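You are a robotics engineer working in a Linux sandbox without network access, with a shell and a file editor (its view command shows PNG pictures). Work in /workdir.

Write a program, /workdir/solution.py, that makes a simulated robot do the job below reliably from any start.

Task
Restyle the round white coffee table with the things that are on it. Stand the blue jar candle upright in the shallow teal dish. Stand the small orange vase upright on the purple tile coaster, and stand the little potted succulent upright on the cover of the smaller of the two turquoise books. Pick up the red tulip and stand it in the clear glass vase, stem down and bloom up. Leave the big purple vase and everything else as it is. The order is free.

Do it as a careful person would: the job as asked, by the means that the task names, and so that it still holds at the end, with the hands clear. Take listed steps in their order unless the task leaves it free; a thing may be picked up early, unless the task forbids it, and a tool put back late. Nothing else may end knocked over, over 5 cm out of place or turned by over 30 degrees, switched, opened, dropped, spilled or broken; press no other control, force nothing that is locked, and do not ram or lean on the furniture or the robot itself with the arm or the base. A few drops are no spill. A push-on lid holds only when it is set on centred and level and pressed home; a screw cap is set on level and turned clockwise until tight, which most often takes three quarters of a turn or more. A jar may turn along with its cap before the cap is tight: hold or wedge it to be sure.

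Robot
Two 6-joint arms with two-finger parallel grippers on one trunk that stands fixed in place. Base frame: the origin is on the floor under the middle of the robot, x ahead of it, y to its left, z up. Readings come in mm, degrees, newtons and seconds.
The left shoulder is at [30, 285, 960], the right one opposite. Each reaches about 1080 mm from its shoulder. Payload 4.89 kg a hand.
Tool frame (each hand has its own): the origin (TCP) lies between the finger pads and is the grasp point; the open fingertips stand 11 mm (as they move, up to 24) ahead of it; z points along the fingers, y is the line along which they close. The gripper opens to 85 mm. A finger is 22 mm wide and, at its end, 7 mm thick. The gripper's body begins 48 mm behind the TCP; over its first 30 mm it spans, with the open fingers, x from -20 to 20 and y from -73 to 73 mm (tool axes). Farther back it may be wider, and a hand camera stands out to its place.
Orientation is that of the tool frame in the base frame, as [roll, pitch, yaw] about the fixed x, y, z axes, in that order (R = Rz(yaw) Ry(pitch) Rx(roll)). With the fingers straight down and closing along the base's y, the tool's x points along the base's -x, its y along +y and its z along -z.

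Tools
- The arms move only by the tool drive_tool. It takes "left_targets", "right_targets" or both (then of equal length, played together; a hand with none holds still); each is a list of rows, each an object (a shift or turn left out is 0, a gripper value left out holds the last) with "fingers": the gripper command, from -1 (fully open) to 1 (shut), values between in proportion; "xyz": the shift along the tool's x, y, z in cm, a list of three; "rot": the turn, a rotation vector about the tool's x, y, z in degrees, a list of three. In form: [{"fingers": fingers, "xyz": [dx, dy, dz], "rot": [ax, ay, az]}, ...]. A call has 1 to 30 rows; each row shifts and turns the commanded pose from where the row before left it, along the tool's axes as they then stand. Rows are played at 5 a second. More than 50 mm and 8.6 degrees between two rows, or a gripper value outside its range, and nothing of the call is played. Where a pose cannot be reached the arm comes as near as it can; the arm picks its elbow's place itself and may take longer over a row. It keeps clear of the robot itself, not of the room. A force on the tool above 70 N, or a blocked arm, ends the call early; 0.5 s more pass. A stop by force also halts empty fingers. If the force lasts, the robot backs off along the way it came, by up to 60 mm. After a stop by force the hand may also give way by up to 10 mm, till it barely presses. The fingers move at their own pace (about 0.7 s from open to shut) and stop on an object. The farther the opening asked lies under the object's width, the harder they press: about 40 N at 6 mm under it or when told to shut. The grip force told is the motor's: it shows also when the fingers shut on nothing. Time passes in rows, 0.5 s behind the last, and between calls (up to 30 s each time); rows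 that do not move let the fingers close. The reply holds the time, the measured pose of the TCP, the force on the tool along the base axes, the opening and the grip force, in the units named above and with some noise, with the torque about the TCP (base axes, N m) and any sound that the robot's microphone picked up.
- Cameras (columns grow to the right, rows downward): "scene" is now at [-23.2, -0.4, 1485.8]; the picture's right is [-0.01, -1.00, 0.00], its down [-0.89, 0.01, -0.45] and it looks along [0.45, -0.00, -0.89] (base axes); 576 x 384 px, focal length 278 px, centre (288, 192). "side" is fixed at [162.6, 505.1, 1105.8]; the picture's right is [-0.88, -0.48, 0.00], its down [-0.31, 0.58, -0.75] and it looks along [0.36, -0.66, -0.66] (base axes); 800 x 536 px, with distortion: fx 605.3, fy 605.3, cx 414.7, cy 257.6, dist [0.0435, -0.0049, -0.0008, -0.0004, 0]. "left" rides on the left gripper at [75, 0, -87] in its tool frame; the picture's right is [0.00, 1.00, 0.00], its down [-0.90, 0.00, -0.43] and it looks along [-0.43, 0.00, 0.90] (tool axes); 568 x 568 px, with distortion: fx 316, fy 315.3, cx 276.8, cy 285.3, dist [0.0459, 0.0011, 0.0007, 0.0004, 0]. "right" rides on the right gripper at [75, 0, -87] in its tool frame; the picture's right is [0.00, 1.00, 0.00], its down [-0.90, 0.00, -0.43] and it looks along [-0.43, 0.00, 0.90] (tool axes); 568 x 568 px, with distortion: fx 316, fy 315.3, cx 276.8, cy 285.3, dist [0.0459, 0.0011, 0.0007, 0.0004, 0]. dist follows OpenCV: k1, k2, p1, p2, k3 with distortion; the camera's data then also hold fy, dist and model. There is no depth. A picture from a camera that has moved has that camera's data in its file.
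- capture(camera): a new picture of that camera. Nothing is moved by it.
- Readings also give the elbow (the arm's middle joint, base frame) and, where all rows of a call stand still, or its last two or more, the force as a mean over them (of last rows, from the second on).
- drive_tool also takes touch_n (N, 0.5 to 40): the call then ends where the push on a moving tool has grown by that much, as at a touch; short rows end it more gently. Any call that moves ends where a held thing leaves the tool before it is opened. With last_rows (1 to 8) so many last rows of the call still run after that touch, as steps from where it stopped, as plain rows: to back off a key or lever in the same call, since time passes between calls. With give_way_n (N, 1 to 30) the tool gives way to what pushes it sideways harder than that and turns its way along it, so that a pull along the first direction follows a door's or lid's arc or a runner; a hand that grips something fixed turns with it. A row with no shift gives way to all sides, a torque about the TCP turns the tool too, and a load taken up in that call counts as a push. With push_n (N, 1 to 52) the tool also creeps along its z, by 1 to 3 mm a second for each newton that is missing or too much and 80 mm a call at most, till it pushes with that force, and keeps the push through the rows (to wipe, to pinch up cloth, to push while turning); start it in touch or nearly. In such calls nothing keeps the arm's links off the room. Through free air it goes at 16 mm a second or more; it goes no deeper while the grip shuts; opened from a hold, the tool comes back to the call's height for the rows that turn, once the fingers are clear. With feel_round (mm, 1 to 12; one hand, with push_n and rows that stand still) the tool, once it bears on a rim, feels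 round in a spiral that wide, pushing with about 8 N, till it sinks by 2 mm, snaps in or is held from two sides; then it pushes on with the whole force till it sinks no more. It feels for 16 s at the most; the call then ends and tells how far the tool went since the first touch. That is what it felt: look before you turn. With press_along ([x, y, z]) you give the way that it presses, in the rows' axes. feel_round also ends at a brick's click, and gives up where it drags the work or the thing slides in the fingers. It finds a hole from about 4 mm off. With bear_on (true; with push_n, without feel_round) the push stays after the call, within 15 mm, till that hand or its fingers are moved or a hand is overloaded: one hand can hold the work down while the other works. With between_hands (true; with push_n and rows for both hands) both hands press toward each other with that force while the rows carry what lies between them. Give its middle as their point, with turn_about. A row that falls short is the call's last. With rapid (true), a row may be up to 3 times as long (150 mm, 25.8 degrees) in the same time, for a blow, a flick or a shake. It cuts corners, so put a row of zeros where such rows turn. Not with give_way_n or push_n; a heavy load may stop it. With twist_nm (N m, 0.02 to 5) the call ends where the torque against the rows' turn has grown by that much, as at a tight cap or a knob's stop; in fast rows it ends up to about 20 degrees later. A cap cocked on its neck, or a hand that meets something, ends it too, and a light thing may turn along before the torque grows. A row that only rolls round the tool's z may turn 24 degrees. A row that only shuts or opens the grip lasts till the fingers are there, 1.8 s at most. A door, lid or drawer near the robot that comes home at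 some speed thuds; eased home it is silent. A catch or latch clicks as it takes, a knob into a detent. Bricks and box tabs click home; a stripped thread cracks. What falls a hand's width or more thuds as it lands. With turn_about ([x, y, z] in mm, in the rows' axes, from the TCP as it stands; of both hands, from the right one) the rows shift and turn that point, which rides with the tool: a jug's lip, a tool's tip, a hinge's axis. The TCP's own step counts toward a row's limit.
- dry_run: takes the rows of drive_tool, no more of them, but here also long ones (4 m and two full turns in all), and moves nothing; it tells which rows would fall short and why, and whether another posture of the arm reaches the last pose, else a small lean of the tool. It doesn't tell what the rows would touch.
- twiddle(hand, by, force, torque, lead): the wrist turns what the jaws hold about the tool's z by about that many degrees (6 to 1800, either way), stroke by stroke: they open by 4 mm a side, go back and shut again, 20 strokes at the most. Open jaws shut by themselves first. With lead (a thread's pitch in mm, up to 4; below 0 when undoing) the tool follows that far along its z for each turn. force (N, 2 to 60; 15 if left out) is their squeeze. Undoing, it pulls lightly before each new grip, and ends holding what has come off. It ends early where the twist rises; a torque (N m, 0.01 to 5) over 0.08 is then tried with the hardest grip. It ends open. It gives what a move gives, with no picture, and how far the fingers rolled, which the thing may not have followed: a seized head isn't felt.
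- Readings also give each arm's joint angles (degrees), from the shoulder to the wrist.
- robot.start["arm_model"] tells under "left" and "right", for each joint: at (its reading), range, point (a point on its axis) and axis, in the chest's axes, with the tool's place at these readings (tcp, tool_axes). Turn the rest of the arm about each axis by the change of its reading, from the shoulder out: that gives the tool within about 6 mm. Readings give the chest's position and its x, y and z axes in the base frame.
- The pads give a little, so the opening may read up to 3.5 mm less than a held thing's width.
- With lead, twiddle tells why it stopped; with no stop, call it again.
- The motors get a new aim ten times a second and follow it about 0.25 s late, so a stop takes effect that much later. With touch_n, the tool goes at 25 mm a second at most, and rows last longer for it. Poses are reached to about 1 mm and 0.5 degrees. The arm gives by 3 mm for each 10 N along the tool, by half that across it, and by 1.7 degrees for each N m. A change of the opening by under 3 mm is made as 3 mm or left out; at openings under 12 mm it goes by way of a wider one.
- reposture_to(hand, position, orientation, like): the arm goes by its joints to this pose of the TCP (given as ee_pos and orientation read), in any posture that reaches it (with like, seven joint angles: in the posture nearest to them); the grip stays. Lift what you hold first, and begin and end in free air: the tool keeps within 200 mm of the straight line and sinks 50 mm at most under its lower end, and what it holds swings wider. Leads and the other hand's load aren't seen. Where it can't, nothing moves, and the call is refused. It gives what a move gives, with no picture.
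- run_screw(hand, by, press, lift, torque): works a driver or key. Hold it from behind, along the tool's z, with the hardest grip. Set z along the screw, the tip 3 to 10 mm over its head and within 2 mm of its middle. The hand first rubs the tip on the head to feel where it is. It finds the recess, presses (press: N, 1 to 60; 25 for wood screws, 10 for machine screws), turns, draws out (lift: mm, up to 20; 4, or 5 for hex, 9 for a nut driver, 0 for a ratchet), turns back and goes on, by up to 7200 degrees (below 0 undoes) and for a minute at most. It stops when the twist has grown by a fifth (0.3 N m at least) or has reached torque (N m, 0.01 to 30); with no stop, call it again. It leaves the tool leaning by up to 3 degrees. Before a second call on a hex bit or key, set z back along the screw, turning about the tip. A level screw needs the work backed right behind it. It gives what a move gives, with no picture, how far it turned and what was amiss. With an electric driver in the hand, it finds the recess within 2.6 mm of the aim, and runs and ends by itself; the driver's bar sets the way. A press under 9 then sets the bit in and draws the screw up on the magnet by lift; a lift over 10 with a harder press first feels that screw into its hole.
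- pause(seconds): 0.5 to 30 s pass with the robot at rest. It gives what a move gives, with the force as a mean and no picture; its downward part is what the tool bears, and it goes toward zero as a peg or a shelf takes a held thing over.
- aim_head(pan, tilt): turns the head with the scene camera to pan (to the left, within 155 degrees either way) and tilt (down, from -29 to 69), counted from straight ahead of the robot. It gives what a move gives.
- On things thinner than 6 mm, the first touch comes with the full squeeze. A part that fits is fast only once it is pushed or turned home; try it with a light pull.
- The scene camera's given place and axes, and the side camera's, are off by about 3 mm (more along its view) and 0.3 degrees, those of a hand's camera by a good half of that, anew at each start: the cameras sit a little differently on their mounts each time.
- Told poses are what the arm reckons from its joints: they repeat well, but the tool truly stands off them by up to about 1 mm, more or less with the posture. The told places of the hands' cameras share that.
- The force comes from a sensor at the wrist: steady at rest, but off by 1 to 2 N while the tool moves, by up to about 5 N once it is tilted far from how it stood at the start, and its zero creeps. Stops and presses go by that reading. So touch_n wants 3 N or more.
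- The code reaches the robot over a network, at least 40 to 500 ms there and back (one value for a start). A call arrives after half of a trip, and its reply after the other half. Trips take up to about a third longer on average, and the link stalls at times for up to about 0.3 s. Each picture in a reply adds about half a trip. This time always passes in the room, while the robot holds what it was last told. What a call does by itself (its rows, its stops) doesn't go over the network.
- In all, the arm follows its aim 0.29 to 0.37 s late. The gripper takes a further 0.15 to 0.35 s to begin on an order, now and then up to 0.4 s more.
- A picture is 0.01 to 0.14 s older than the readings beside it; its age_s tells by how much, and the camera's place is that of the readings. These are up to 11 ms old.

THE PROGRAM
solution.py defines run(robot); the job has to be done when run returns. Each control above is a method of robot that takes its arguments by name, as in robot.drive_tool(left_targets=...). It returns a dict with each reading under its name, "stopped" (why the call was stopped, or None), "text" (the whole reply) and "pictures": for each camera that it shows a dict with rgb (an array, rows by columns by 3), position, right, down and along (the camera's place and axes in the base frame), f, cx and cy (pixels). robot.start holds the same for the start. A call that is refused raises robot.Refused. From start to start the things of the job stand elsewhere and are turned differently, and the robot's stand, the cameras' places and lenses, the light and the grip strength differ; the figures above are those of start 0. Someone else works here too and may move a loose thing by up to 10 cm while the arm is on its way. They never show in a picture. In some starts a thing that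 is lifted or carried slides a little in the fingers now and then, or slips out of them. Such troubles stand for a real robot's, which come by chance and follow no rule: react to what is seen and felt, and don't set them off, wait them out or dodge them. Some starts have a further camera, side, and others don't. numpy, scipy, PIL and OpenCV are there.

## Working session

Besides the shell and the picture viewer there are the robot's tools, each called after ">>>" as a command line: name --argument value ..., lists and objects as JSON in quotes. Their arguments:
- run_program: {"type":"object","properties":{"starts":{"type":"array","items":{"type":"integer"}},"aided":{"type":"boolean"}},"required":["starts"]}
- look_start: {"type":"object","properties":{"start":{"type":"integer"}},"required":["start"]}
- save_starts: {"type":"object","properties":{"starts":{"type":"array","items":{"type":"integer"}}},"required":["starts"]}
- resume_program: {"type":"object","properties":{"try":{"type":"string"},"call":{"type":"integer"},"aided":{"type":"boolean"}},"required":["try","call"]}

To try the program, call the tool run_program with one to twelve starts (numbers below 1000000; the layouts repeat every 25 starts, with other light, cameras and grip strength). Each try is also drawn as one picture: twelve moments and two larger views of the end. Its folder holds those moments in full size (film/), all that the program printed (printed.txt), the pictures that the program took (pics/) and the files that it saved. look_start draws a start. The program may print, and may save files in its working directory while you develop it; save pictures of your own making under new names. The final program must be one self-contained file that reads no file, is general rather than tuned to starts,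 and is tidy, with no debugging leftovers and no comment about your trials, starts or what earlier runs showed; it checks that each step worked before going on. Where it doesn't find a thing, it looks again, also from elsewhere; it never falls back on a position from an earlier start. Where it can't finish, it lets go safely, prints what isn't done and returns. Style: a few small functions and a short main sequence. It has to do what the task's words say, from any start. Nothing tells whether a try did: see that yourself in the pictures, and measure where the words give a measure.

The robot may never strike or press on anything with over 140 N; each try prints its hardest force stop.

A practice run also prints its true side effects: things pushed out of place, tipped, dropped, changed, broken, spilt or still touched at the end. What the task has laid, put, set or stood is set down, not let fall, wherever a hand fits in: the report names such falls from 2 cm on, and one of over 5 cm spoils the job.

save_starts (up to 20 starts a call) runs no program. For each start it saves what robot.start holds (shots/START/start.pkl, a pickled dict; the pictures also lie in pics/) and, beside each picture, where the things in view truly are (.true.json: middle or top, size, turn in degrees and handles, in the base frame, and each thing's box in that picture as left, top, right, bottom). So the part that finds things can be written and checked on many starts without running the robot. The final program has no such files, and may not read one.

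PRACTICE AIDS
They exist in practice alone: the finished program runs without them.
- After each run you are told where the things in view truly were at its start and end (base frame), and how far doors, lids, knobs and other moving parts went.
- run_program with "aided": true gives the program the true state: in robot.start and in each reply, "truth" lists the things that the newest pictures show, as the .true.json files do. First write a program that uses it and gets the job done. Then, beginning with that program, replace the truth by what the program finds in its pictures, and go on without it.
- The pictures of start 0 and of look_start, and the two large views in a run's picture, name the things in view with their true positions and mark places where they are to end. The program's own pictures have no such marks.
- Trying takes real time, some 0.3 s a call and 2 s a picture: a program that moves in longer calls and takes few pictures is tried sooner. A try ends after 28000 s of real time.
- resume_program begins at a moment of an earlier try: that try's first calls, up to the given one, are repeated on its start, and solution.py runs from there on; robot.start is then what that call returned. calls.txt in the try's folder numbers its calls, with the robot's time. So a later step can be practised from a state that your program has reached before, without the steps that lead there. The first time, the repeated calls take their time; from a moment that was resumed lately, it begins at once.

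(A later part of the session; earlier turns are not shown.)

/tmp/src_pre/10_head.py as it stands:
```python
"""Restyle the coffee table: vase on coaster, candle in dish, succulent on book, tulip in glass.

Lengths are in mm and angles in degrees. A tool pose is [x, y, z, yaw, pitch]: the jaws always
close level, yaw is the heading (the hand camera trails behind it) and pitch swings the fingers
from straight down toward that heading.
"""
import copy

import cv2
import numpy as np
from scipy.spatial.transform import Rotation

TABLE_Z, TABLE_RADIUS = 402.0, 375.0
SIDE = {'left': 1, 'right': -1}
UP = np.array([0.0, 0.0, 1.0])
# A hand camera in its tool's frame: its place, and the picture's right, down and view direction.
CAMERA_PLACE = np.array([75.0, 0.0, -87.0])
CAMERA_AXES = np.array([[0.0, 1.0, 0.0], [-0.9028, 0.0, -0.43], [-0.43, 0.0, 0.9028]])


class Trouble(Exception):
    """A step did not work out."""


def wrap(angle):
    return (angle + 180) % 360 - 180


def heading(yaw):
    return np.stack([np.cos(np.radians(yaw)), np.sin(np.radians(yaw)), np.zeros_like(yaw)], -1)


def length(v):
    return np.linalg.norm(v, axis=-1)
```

```bash
cd /workdir && cat build.sh && ls runs | tail -20
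```

```text
#!/bin/bash
cd /workdir; cat src/10_head.py src/20_plan.py src/40_vision.py src/42_bot.py src/45_scene.py src/50_task.py > solution.py
for f in "$@"; do cat $f.py >> solution.py; done
python3 -m py_compile solution.py
027_start104
027_start112
027_start113
027_start114
027_start115
027_start116
027_start117
027_start118
027_start119
027_start120
027_start121
027_start122
028_start104
028_start123
028_start124
028_start125
028_start126
028_start127
028_start132
028_start134
```

```bash
cd /workdir && cat src/10_head.py src/20_plan.py
```

```text
"""Restyle the coffee table: vase on coaster, candle in dish, succulent on book, tulip in glass.

The things are found by fitting their shapes and colours to the head and hand cameras' pictures.
Each is gripped from the side that leaves most room, carried low, and set down by touch. The
table is surveyed anew after every attempt, and what is not in its place is tried again.

Lengths are in mm and angles in degrees. A tool pose is [x, y, z, yaw, pitch]: the jaws always
close level, yaw is the heading (the hand camera trails behind it) and pitch swings the fingers
from straight down toward that heading.
"""
import copy
import itertools

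import cv2
import numpy as np
from scipy.spatial.transform import Rotation

TABLE_Z, TABLE_RADIUS = 402.0, 375.0
SIDE = {'left': 1, 'right': -1}
UP = np.array([0.0, 0.0, 1.0])
# A hand camera in its tool's frame: its place, and the picture's right, down and view direction.
CAMERA_PLACE = np.array([75.0, 0.0, -87.0])
CAMERA_AXES = np.array([[0.0, 1.0, 0.0], [-0.9028, 0.0, -0.43], [-0.43, 0.0, 0.9028]])


class Trouble(Exception):
    """A step did not work out."""


def wrap(angle):
    return (angle + 180) % 360 - 180


def heading(yaw):
    return np.stack([np.cos(np.radians(yaw)), np.sin(np.radians(yaw)), np.zeros_like(yaw)], -1)


def length(v):
    return np.linalg.norm(v, axis=-1)


# ---------------------------------------------------------------- keeping clear of things

# Upright things as stacks of discs: (from height, to height, radius).
STACKS = {
    'orange vase': [(0, 66, 43), (66, 96, 32)],
    'candle': [(0, 85, 38)],
    'succulent': [(0, 80, 43), (80, 105, 28)],
    'dish': [(0, 31, 72)],
    'coaster': [(0, 12, 54)],
    'glass': [(0, 150, 47), (150, 220, 55)],
    'purple vase': [(0, 70, 56), (70, 105, 66), (105, 135, 76), (135, 232, 85), (232, 300, 30)],
}
# Balls that cover the gripper and its camera, in the tool frame: (x, y, z, radius).
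FINGER_BALLS = [(0, s * y, z, r) for s in (-1, 1) for y, z, r in ((46, 2, 12), (53, -20, 15))]
HAND_BALLS = [(0, -54, -52, 24), (0, 54, -52, 24), (0, -35, -82, 30), (0, 35, -82, 30),
              (0, 0, -115, 46), (0, 0, -160, 46), (0, 0, -205, 46), (0, 0, -262, 52),
              (78, 0, -95, 32), (50, 0, -120, 28)]


def tool_axes(pose):
    """The tool's x, y and z axes as the rows of a matrix."""
    ahead, pitch = heading(pose[..., 3]), np.radians(pose[..., 4:5])
    x = -np.cos(pitch) * ahead - np.sin(pitch) * UP
    z = np.sin(pitch) * ahead - np.cos(pitch) * UP
    return np.stack([x, np.cross(z, x), z], -2)


def shifted(pose, back=0.0, up=0.0):
    """The pose drawn back along the fingers and raised."""
    pose = np.array(pose, float)
    pose[..., :3] += up * UP - back * tool_axes(pose)[..., 2, :]
    return pose


def arm_balls(hand, pose):
    """Centres of balls along wrist and forearm, and the margin to the arm's own limits."""
    x, y, z = np.moveaxis(tool_axes(pose), -2, 0)
    base, offset = np.array([60.0, 420.0 * SIDE[hand], 960.0]), -134.0 * SIDE[hand]
    wrist = pose[..., :3] - 242 * z - base
    radius = np.maximum(length(wrist[..., :2]), 140)
    pan = np.degrees(np.arctan2(wrist[..., 1], wrist[..., 0]) - np.arcsin(offset / radius))
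    out, across = heading(pan), heading(pan + 90)
    link = np.cross(z, across)
    bend = length(link)
    link /= bend[..., None] + 1e-9
    knuckle = wrist - 100 * link
    cuff = knuckle - offset * across
    span = length(cuff)
    rise = (np.arctan2(cuff[..., 2], (cuff * out).sum(-1))
            + np.arccos(np.clip((425 ** 2 + span ** 2 - 392 ** 2) / (850 * span), -1, 1)))
    elbow = 425 * (np.cos(rise)[..., None] * out + np.sin(rise)[..., None] * UP)
    roll = np.degrees(np.arctan2((y * link).sum(-1), -(x * link).sum(-1)))
    fold = np.minimum(*[length(wrist + 190 * z + side * y - cuff) for side in (-54, 54)])
    margin = np.min([810 - span, span - 160, radius - 190, 3 * (172 - abs(roll)),
                     200 * (bend - 0.3), 2 * (fold - 106)], 0)
    points = [wrist, knuckle, knuckle - 20 * link, (knuckle + cuff) / 2]
    points += [cuff + t * (elbow - cuff) for t in (0, 0.2, 0.4, 0.6)]
    return np.stack(points, -2) + base, margin


def block(centre, z0, z1, radius=0.0, half=(0.0, 0.0), yaw=0.0):
    """An upright box with rounded corners; a disc when it has only a radius."""
    return [centre[0], centre[1], yaw, half[0], half[1], radius, z0, z1]


def distance(points, blocks):
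    """How far each point is from the nearest block; below zero inside one."""
    px, py, pz = np.moveaxis(points.astype(np.float32), -1, 0)
    nearest = np.full(px.shape, 1e4, np.float32)
    for cx, cy, yaw, hx, hy, radius, z0, z1 in np.array(blocks, np.float32):
        c, s, dx, dy = np.cos(np.radians(yaw)), np.sin(np.radians(yaw)), px - cx, py - cy
        u, v = abs(c * dx + s * dy) - hx, abs(c * dy - s * dx) - hy
        flat = np.sqrt(np.maximum(u, 0) ** 2 + np.maximum(v, 0) ** 2) - radius
        flat += np.minimum(np.maximum(u, v), 0)
        tall = np.maximum(z0 - pz, pz - z1)
        outside = np.sqrt(np.maximum(flat, 0) ** 2 + np.maximum(tall, 0) ** 2)
        nearest = np.minimum(nearest, outside + np.minimum(np.maximum(flat, tall), 0))
    return nearest


def clearance(hand, pose, blocks, extra=FINGER_BALLS):
    """The least gap between the blocks and the arm, with `extra` balls riding on the tool."""
    balls = np.array(HAND_BALLS + list(extra), float)
    arm, margin = arm_balls(hand, pose)
    points = np.concatenate([pose[..., None, :3] + balls[:, :3] @ tool_axes(pose), arm], -2)
    radii = np.concatenate([balls[:, 3], np.full(arm.shape[-2], 56)])
    return np.minimum((distance(points, blocks) - radii).min(-1), margin)


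def unwound(hand, pose):
    """The same pose with its yaw on the turn that the wrist's last joint can reach."""
    pose = np.array(pose, float)
    facing = np.degrees(np.arctan2(pose[..., 1] - 420 * SIDE[hand], pose[..., 0] - 60))
    facing = facing + 12 * SIDE[hand]
    pose[..., 3] = facing + wrap(pose[..., 3] - facing)
    return pose


def find_path(hand, start, end, blocks, extra=FINGER_BALLS, keep_level=False):
    """A short smooth path with room to spare, by the cross-entropy method.

    With keep_level the pitch goes straight from start to end and the path stays low.
    """
    t = np.linspace(0, 1, 41)[:, None]
    line, waves = start + (end - start) * t, np.sin(np.pi * t * np.arange(1, 6))
    at_ends = clearance(hand, line[[0, -1]], blocks, extra)
    wanted = np.minimum(35, np.minimum(at_ends[0] + 250 * t, at_ends[1] + 250 * (1 - t)))[:, 0]
    if (clearance(hand, line, blocks, extra) >= wanted - 2).all():
        return line
    rng, leeway = np.random.default_rng(0), np.array([90, 90, 90, 35, 0 if keep_level else 15])
    for width in (1.0, 1.6, 0.5, 2.2):
        spread, elite = width * leeway / np.arange(1, 6)[:, None], np.zeros((2, 5, 5))
        elite[1, 0, 2] = 200
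        for _ in range(30):
            fresh = elite.mean(0) + spread * rng.normal(size=(110, 5, 5))
            weights = np.concatenate([elite, fresh])
            paths = line + waves @ weights
            gaps = clearance(hand, paths, blocks, extra)
            cost = (length(np.diff(paths, axis=1) * [1, 1, 1, 1.5, 2]).sum(1)
                    + 0.3 * (np.maximum(wanted - gaps, 0) ** 2).sum(1)
                    + 1.5 * keep_level * paths[..., 2].mean(1))
            order = np.argsort(cost)[:14]
            elite = weights[order]
            spread = 0.6 * spread + 0.4 * elite.std(0)
        if (gaps[order[0]] >= np.minimum(wanted - 4, 10)).all():
            return paths[order[0]]
    raise Trouble('no free way for the %s hand' % hand)
```

```bash
cd /workdir && cat src/40_vision.py src/42_bot.py
```

```text
# ---------------------------------------------------------------- seeing

def lathe(profile, middle):
    """Points on a turned shape, from (height, radius) pairs."""
    around = heading(np.arange(0, 360, 12.0))
    return np.vstack([radius * around + (height - middle) * UP for height, radius in profile])


def cuboid(x, y, z):
    return np.array(np.meshgrid(x, y, z), float).reshape(3, -1).T


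def strand(corners, count):
    """Points along a line through (x, z) corners."""
    x, z = np.array(corners, float).T
    along = np.linspace(z[0], z[-1], count)
    return np.stack([np.interp(along, z, x), np.zeros(count), along], -1)


# Colours as ranges of hue, saturation and value.
COLOURS = {
    'orange': ((8, 33), (0.25, 2), (0.18, 2)), 'red': ((-14, 13), (0.38, 2), (0.2, 2)),
    'violet': ((222, 268), (0.13, 2), (0.1, 2)), 'purple': ((268, 312), (0.3, 2), (0.1, 2)),
    'teal': ((174, 192), (0.33, 2), (0.25, 2)), 'cover': ((189, 208), (0.42, 2), (0.25, 2)),
    'blue': ((184, 212), (0.14, 0.56), (0.3, 2)), 'green': ((68, 118), (0.27, 2), (0.15, 2)),
    'sage': ((112, 182), (0.1, 0.6), (-1, 0.62)), 'white': ((-200, 200), (-1, 0.19), (0.36, 2)),
    'brown': ((-20, 24), (0.3, 2), (-1, 0.43)), 'yellow': ((33, 48), (0.3, 0.66), (0.45, 2)),
    'glare': ((156, 184), (0.14, 0.42), (0.88, 2)),
}
EGG = [(1, 17), (10, 29), (20, 36.2), (30, 40.2), (41, 42.1), (52, 41.7), (64, 38.6), (76, 33.1),
       (86, 26.3), (96.5, 15)]
JAR = [(1, 35.3), (85, 38)]
POT = [(0, 32), (6, 35), (40, 40.7), (65.3, 41.3)]
BLOOM = [(121, 4), (128, 13), (146, 18), (162, 16.5), (174, 11)]
# The tulip's axis runs along the top of its stem; the stem curves away from it and the bloom nods.
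STEM = [(43, -177), (28, -128), (16, -80), (7, -30), (1, 19), (0, 70), (0, 120)]
NOD = [[1, 0, 0], [0, 1, 0], [-0.14, 0, 1]]
LEAVES = [(-4, -2), (-18, 47), (-26, 96)], [(12, 26), (25, 53), (33, 79)]
# Each thing is a list of parts around its middle: (kind, colour, weight, points). An 'area' is a
# convex patch of that colour, a 'mouth' is such a patch that shows only from above, 'dots' lie on
# the colour, and the outline of an 'edge' or a 'line' only has to show as a step or a thin stroke.
MODELS = {
    'table': [('area', 'white', 1, lathe([(0, TABLE_RADIUS)], 0))],
    'purple vase': [('area', 'purple', 1, lathe([(0, 41), (150, 79), (185, 85), (212, 76),
                                                 (238, 35)], 138))],
    'big book': [('area', 'cover', 1, cuboid([-147.5, 147.5], [-112.5, 112.5], [17]))],
    'book': [('dots', 'cover', 0.3, cuboid([-115, -40, 40, 115], [-80, 80], [9])),
             ('edge', None, 2, cuboid([-125, 125], [-90, 90], [9])),
             ('edge', None, 1, cuboid([-125, 125], [-90, 90], [-9, 9]))],
    'dish': [('area', 'teal', 1, lathe([(18, 68), (30, 71)], 15.5))],
    'coaster': [('area', 'violet', 2, lathe([(0, 53.5), (12, 53.5)], 6)),
                ('area', 'red', 0.5, lathe([(12, 16)], 6))],
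    'glass': [('line', None, 2, lathe([(219, 53.5)], 110)),
              ('line', None, 1, lathe([(0, 42), (140, 44)], 110))],
    'orange vase': [('area', 'orange', 1, lathe(EGG, 48)), ('edge', None, 1, lathe(EGG, 48)),
                    ('mouth', 'brown', 0.4, lathe([(96, 13)], 48))],
    'candle': [('area', 'blue or yellow or glare', 2, lathe(JAR, 42.5)),
               ('edge', None, 1, lathe(JAR, 42.5)), ('edge', None, 1, lathe([(85, 34)], 42.5))],
    'succulent': [('area', 'sage', 1, lathe([(66, 30), (73, 34), (88, 21), (102, 7)], 52.5)),
                  ('edge', None, 2, lathe(POT, 52.5))],
    'bloom': [('area', 'red', 1, lathe(BLOOM, 150))],
    'tulip': [('area', 'red', 1, lathe(BLOOM, 0) @ NOD + [16, 0, 0]),
              ('dots', 'green', 2, strand(STEM, 40)),
              ('dots', 'green', 0.4, np.vstack([strand(leaf, 8) for leaf in LEAVES]))],
}


def band(values, low, high, soft):
    return np.clip(np.minimum(values - low, high - values) / soft + 0.5, 0, 1)


def share_of(hsv, hue, saturation, value):
    """How well each pixel lies within these ranges, from 0 to 1."""
    return (band(abs(wrap(hsv[..., 0] - sum(hue) / 2)), -9, (hue[1] - hue[0]) / 2, 4)
            * band(hsv[..., 1], *saturation, 0.1) * band(hsv[..., 2], *value, 0.12))


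class View:
    """One picture, freed of distortion, with the camera's place and what the robot hides."""

    def __init__(self, picture, eye, axes, white=1.0):
        self.eye, self.axes, self.layers = eye, axes, {}
        self.focal = np.array([picture['f'], picture.get('fy', picture['f'])])
        self.centre = np.array([picture['cx'], picture['cy']]) - 0.5
        matrix = np.vstack([np.column_stack([np.diag(self.focal), self.centre]), UP])
        lens = np.array(picture.get('dist', np.zeros(5)), float)
        self.rgb = (cv2.undistort(picture['rgb'], matrix, lens) / (255 * white)).astype(np.float32)
        filled = cv2.undistort(np.ones(self.rgb.shape[:2], np.float32), matrix, lens)
        self.open = cv2.erode(filled, np.ones((9, 9)), borderValue=0)

    def project(self, points):
        local = (points - self.eye) @ self.axes.T
        return local[..., :2] / np.maximum(local[..., 2:], 5) * self.focal + self.centre

    def scale(self, point):
        """Pixels to the millimetre at that point."""
        return self.focal[0] / length(point - self.eye)

    def hide(self, points):
        """Leave the convex shape with these corners out of account."""
        points = points[(points - self.eye) @ self.axes[2] > 10]
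        if len(points):
            cv2.fillConvexPoly(self.open, cv2.convexHull(self.project(points).astype(np.int32)), 0)

    def behind(self, shapes):
        """A copy of the view with these convex shapes hidden."""
        view = copy.copy(self)
        view.open = self.open.copy()
        for points in shapes:
            view.hide(points)
        return view

    def layer(self, colour, blur):
        """How much each pixel is of that colour (the picture itself for None), blurred."""
        if (colour, blur) not in self.layers:
            if blur:
                image = cv2.GaussianBlur(self.layer(colour, 0), (0, 0), blur)
            elif colour is None:
                image = self.rgb
            else:
                hsv = cv2.cvtColor(cv2.GaussianBlur(self.rgb, (0, 0), 0.6), cv2.COLOR_RGB2HSV)
                image = sum(share_of(hsv, *COLOURS[name]) for name in colour.split(' or '))
            self.layers[colour, blur] = image
        return self.layers[colour, blur]


def sample(image, pixels):
    return cv2.remap(image, pixels.astype(np.float32), None, cv2.INTER_LINEAR)


def colour_cast(picture):
    """The tint that a camera gives to white things, such as the table."""
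    pixels = picture['rgb'].reshape(-1, 3).astype(float)
    top = pixels.max(1)
    whitish = (90 < top) & (top < 250) & (pixels.min(1) > 0.72 * top)
    pixels = np.vstack([pixels[whitish], np.ones(3)])
    return np.median(pixels / pixels.mean(1, keepdims=True), 0)


def off_centre(picture):
    """How far a hand camera truly sits to the side, from the mirror line of the open fingers."""
    view = View(picture, CAMERA_PLACE, CAMERA_AXES)
    sides = np.broadcast_arrays(11.0, np.arange(-620, 621) / 10, np.arange(-28.0, 10)[:, None])
    grey = sample(np.sqrt(view.layer(None, 0.8).mean(-1)), view.project(np.stack(sides, -1)))
    slope = np.tanh(150 * np.gradient(grey, axis=1))
    middles, finger = np.arange(560, 681), np.arange(380, 550)
    likeness = [-(slope[:, k + finger] * slope[:, k - finger]).mean() for k in middles]
    return (620 - middles[np.argmax(likeness)]) / 10


def outline(pixels, count=48):
    """Evenly spaced points, with outward normals, on the convex hull of each set of pixels."""
    ways = heading(np.arange(0, 360, 7.5))[:, :2].astype(np.float32)
    rows = np.arange(len(pixels))[:, None]
    corners = pixels[rows, (ways @ pixels.astype(np.float32).transpose(0, 2, 1)).argmax(-1)]
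    sides = np.roll(corners, -1, 1) - corners
    sizes = length(sides) + 1e-6
    ends = np.cumsum(sizes, 1)
    marks = ends[:, -1:] * (np.arange(count) + 0.5) / count
    k = (ends[:, None, :] < marks[:, :, None]).sum(-1)
    along = sides[rows, k] / sizes[rows, k, None]
    points = corners[rows, k] + along * (marks - ends[rows, k] + sizes[rows, k])[..., None]
    return points, along[..., ::-1] * [1, -1]


def ridge(image, points, across):
    """How much each point stands out from both of its neighbours, from 0 to 1."""
    on = sample(image, points)
    height = ((on - sample(image, points + across)) * (on - sample(image, points - across))).sum(-1)
    height = np.sqrt(np.maximum(height, 0))
    return height / (height + 0.05)


def part_evidence(view, kind, colour, pixels, blur):
    """How well the picture bears out a part at each of its test points, and those points."""
    if kind == 'dots':
        share = sample(view.layer(colour, blur), pixels)
        return share / (share + 0.5), pixels
    points, normals = outline(pixels)
    if kind == 'line':
        image, tangents = view.layer(None, 0.8), normals[..., ::-1] * [1, -1]
        return ridge(image, points, 3 * normals) - ridge(image, points, 3 * tangents), points
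    inner, outer = points - 1.2 * blur * normals, points + 1.2 * blur * normals
    step = length(sample(view.layer(None, blur), inner) - sample(view.layer(None, blur), outer))
    edge = step / (step + 0.1)
    if kind == 'edge':
        return edge, points
    layer, core = view.layer(colour, blur), 0.65 * points + 0.35 * points.mean(1, keepdims=True)
    inside, outside = sample(layer, inner), sample(layer, outer)
    return 0.6 * (inside - outside) + 0.25 * sample(layer, core) + 0.4 * edge * inside, points


def turn_of(pose):
    return Rotation.from_euler('xyz', pose[..., 3:], degrees=True).as_matrix()


def axis_of(pose):
    return turn_of(pose)[..., 2]


def placed(points, pose):
    """A thing's own points in the base frame; its pose is [x, y, z, roll, pitch, yaw]."""
    return pose[..., None, :3] + points @ np.swapaxes(turn_of(pose), -1, -2)


def match(views, name, poses, grain):
    """How well the thing fits the pictures at each pose, from 0 to about 1.

    A view counts the more the larger it shows the thing, up to a limit.
    """
    scales = [view.scale(poses[:, :3].mean(0)) for view in views]
    trusts = np.minimum(scales, 100 / max(length(part[3]).max() for part in MODELS[name]))
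    score = 0
    for kind, colour, weight, points in MODELS[name]:
        points, total, seen = placed(points, poses), 0, 0.1 * trusts.max()
        for view, scale, trust in zip(views, scales, trusts):
            blur = max(grain, 2.5 * (kind == 'dots')) * scale
            blur = float(0.8 * 2 ** np.round(np.log2(max(blur / 0.8, 1))))
            evidence, pixels = part_evidence(view, kind, colour, view.project(points), blur)
            if kind == 'mouth':
                toward = (view.eye - poses[:, :3]) * scale / view.focal[0]
                facing = (axis_of(poses) * toward).sum(1, keepdims=True)
                evidence = evidence * (facing > 0.1) + 0.2 * band(facing, -2, 0.5, 0.3)
            visible = trust * sample(view.open, pixels)
            total, seen = total + (evidence * visible).mean(1), seen + visible.mean(1)
        score = score + weight * total / seen
    return score / sum(part[2] for part in MODELS[name])


def tint(views, name, poses):
    """A quick measure of how much of the thing's colours the pictures show at each pose."""
    total = np.zeros(len(poses))
    for kind, colour, weight, points in MODELS[name]:
        few = points[np.linspace(0, len(points) - 1, 12).astype(int)]
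        few = placed((few + points.mean(0)) / 2 if kind == 'area' else few, poses)
        for view in views if colour else []:
            total += weight * sample(view.layer(colour, 3.2), view.project(few)).mean(1)
    return total


def in_batches(score, poses):
    return np.concatenate([score(part) for part in np.array_split(poses, len(poses) // 2000 + 1)])


def refine(views, name, pose, steps):
    """The best pose near this one, by the cross-entropy method, and how well it fits.

    The pose may change along each row of `steps`, by about as much as that row is long.
    """
    rng, steps = np.random.default_rng(0), steps[steps.any(1)]
    best, covariance = np.zeros(len(steps)), np.eye(len(steps))
    for grain in (4, 3, 3, 3, 1.5, 1.5, 1.5, 0.7, 0.7, 0.7):
        trials = np.vstack([best, rng.multivariate_normal(best, covariance, 30 * len(steps))])
        scores = match(views, name, pose + trials @ steps, grain)
        elite = trials[np.argsort(-scores)[:len(trials) // 7]]
        best = (elite[0] + elite.mean(0)) / 2
        covariance = 0.35 * covariance + 0.9 * np.cov(elite.T)
    pose = pose + best @ steps
    return pose, match(views, name, pose[None], 0.7)[0]


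def search(views, name, guesses, steps):
    """Refine the few best of many guessed poses."""
    if name != 'glass':
        colours = in_batches(lambda part: tint(views, name, part), guesses)
        guesses = guesses[np.argsort(-colours)[:9000 if 'book' in name else 1500]]
    scores, results = in_batches(lambda part: match(views, name, part, 4), guesses), []
    for _ in range(3):
        top = guesses[scores.argmax()]
        results.append(refine(views, name, top, steps))
        scores[length(guesses[:, :3] - top[:3]) + length(wrap(guesses[:, 3:] - top[3:])) < 25] = -1
    return max(results, key=lambda result: result[1])


def grid(centre, radius, step, z, turns=((0, 0, 0),)):
    """Poses on a level disc, with each of the given turns."""
    steps = np.arange(-(radius // step), radius // step + 1) * step
    spots = cuboid(steps, steps, [0])
    spots = spots[length(spots) <= radius] + [centre[0], centre[1], z]
    return np.vstack([np.hstack([spots, np.tile(turn, (len(spots), 1))]) for turn in turns])


# ---------------------------------------------------------------- the robot

class Arms:
    """The robot's hands and cameras, and its last readings."""

    def __init__(self, robot):
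        self.robot, self.reply, self.white = robot, robot.start, {}
        self.side_shift = {hand: off_centre(robot.start['pictures'][hand]) for hand in SIDE}

    def frame(self, hand):
        turn = Rotation.from_euler('xyz', self.reply[hand + '_orientation'], degrees=True)
        return np.array(self.reply[hand + '_ee_pos'], float), turn

    def pose(self, hand):
        position, turn = self.frame(hand)
        x, y, z = turn.as_matrix().T
        yaw, pitch = np.degrees([np.arctan2(-y[0], y[1]), np.arctan2(-x[2], -z[2])])
        return unwound(hand, [*position, yaw, pitch])

    def width(self, hand):
        return self.reply[hand + '_gripper_width']

    def follow(self, hand, path, step=40.0, **options):
        """Drive along the poses in rows of about `step` mm; tells why it stopped, if it did."""
        path = np.vstack([self.pose(hand), path])
        path[:, 3] = np.unwrap(path[:, 3], period=360)
        moves = np.diff(path, axis=0)
        effort = np.maximum(length(moves[:, :3]) / step, length(moves[:, 3:]) / min(7, step / 4))
        marks = np.concatenate([[0], np.cumsum(effort + 1e-6)])
        stops = np.linspace(0, marks[-1], int(marks[-1]) + 2)[1:]
        poses = np.stack([np.interp(stops, marks, column) for column in path.T], -1)
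        for part in np.split(poses, range(30, len(poses), 30)):
            targets = {hand + '_targets': list(self.rows(hand, part))}
            try:
                self.reply = self.robot.drive_tool(**targets, **options)
            except self.robot.Refused as refusal:
                return str(refusal)
            if self.reply['stopped']:
                return self.reply['stopped']
            if length(self.frame(hand)[0] - part[-1, :3]) > 8:
                return 'the %s arm fell short' % hand
        return None

    def rows(self, hand, poses):
        position, turn = self.frame(hand)
        for pose in poses:
            new_turn = Rotation.from_matrix(tool_axes(pose).T)
            yield {'xyz': (turn.inv().apply(pose[:3] - position) / 10).tolist(),
                   'rot': (turn.inv() * new_turn).as_rotvec(degrees=True).tolist()}
            position, turn = pose[:3], new_turn

    def set_jaws(self, hand, opening):
        self.reply = self.robot.drive_tool(**{hand + '_targets': [{'fingers': 1 - opening / 42.5}]})

    def pause(self, seconds):
        self.reply = self.robot.pause(seconds=seconds)

    def look(self, *cameras):
        """New views from these cameras, with the robot's own parts left out of account."""
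        views = []
        for camera in cameras:
            picture = self.robot.capture(camera=camera)['pictures'][camera]
            if camera in SIDE:
                position, turn = self.frame(camera)
                eye = position + turn.apply(CAMERA_PLACE + [0, self.side_shift[camera], 0])
                axes = turn.apply(CAMERA_AXES)
            else:
                eye = np.array(picture['position'], float)
                axes = np.array([picture[axis] for axis in ('right', 'down', 'along')], float)
            view = View(picture, eye, axes, self.white.setdefault(camera, colour_cast(picture)))
            parts = [part for hand in SIDE for part in self.parts(hand, hand != camera)]
            views.append(view.behind(parts))
        return views

    def parts(self, hand, whole):
        """Convex shapes that cover the fingers and the palm, or the whole forearm too."""
        position, turn = self.frame(hand)
        half, reach = self.width(hand) / 2, 0.15 * (85 - self.width(hand))
        shapes = [cuboid([-30, 22], [-45, 45], [-75, -48])]
        for side in (-1, 1):
            pad = cuboid([-12, 12], side * np.add(half, [-1, 13]), [reach - 28, reach + 12])
            joint = cuboid([-20, 20], side * np.add(half, [2, 22]), [reach - 24])
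            shapes += [pad, np.vstack([joint, cuboid([-20, 20], [12 * side, 72 * side], [-62])])]
        shapes = [position + turn.apply(shape) for shape in shapes]
        if whole:
            ball = lathe([(-0.95, 0.3), (-0.5, 0.87), (0, 1), (0.5, 0.87), (0.95, 0.3)], 0)
            shapes += [position + turn.apply(spot) + size * ball for *spot, size in HAND_BALLS[2:]]
            shapes += [spot + 56 * ball for spot in arm_balls(hand, self.pose(hand))[0]]
        return shapes
```

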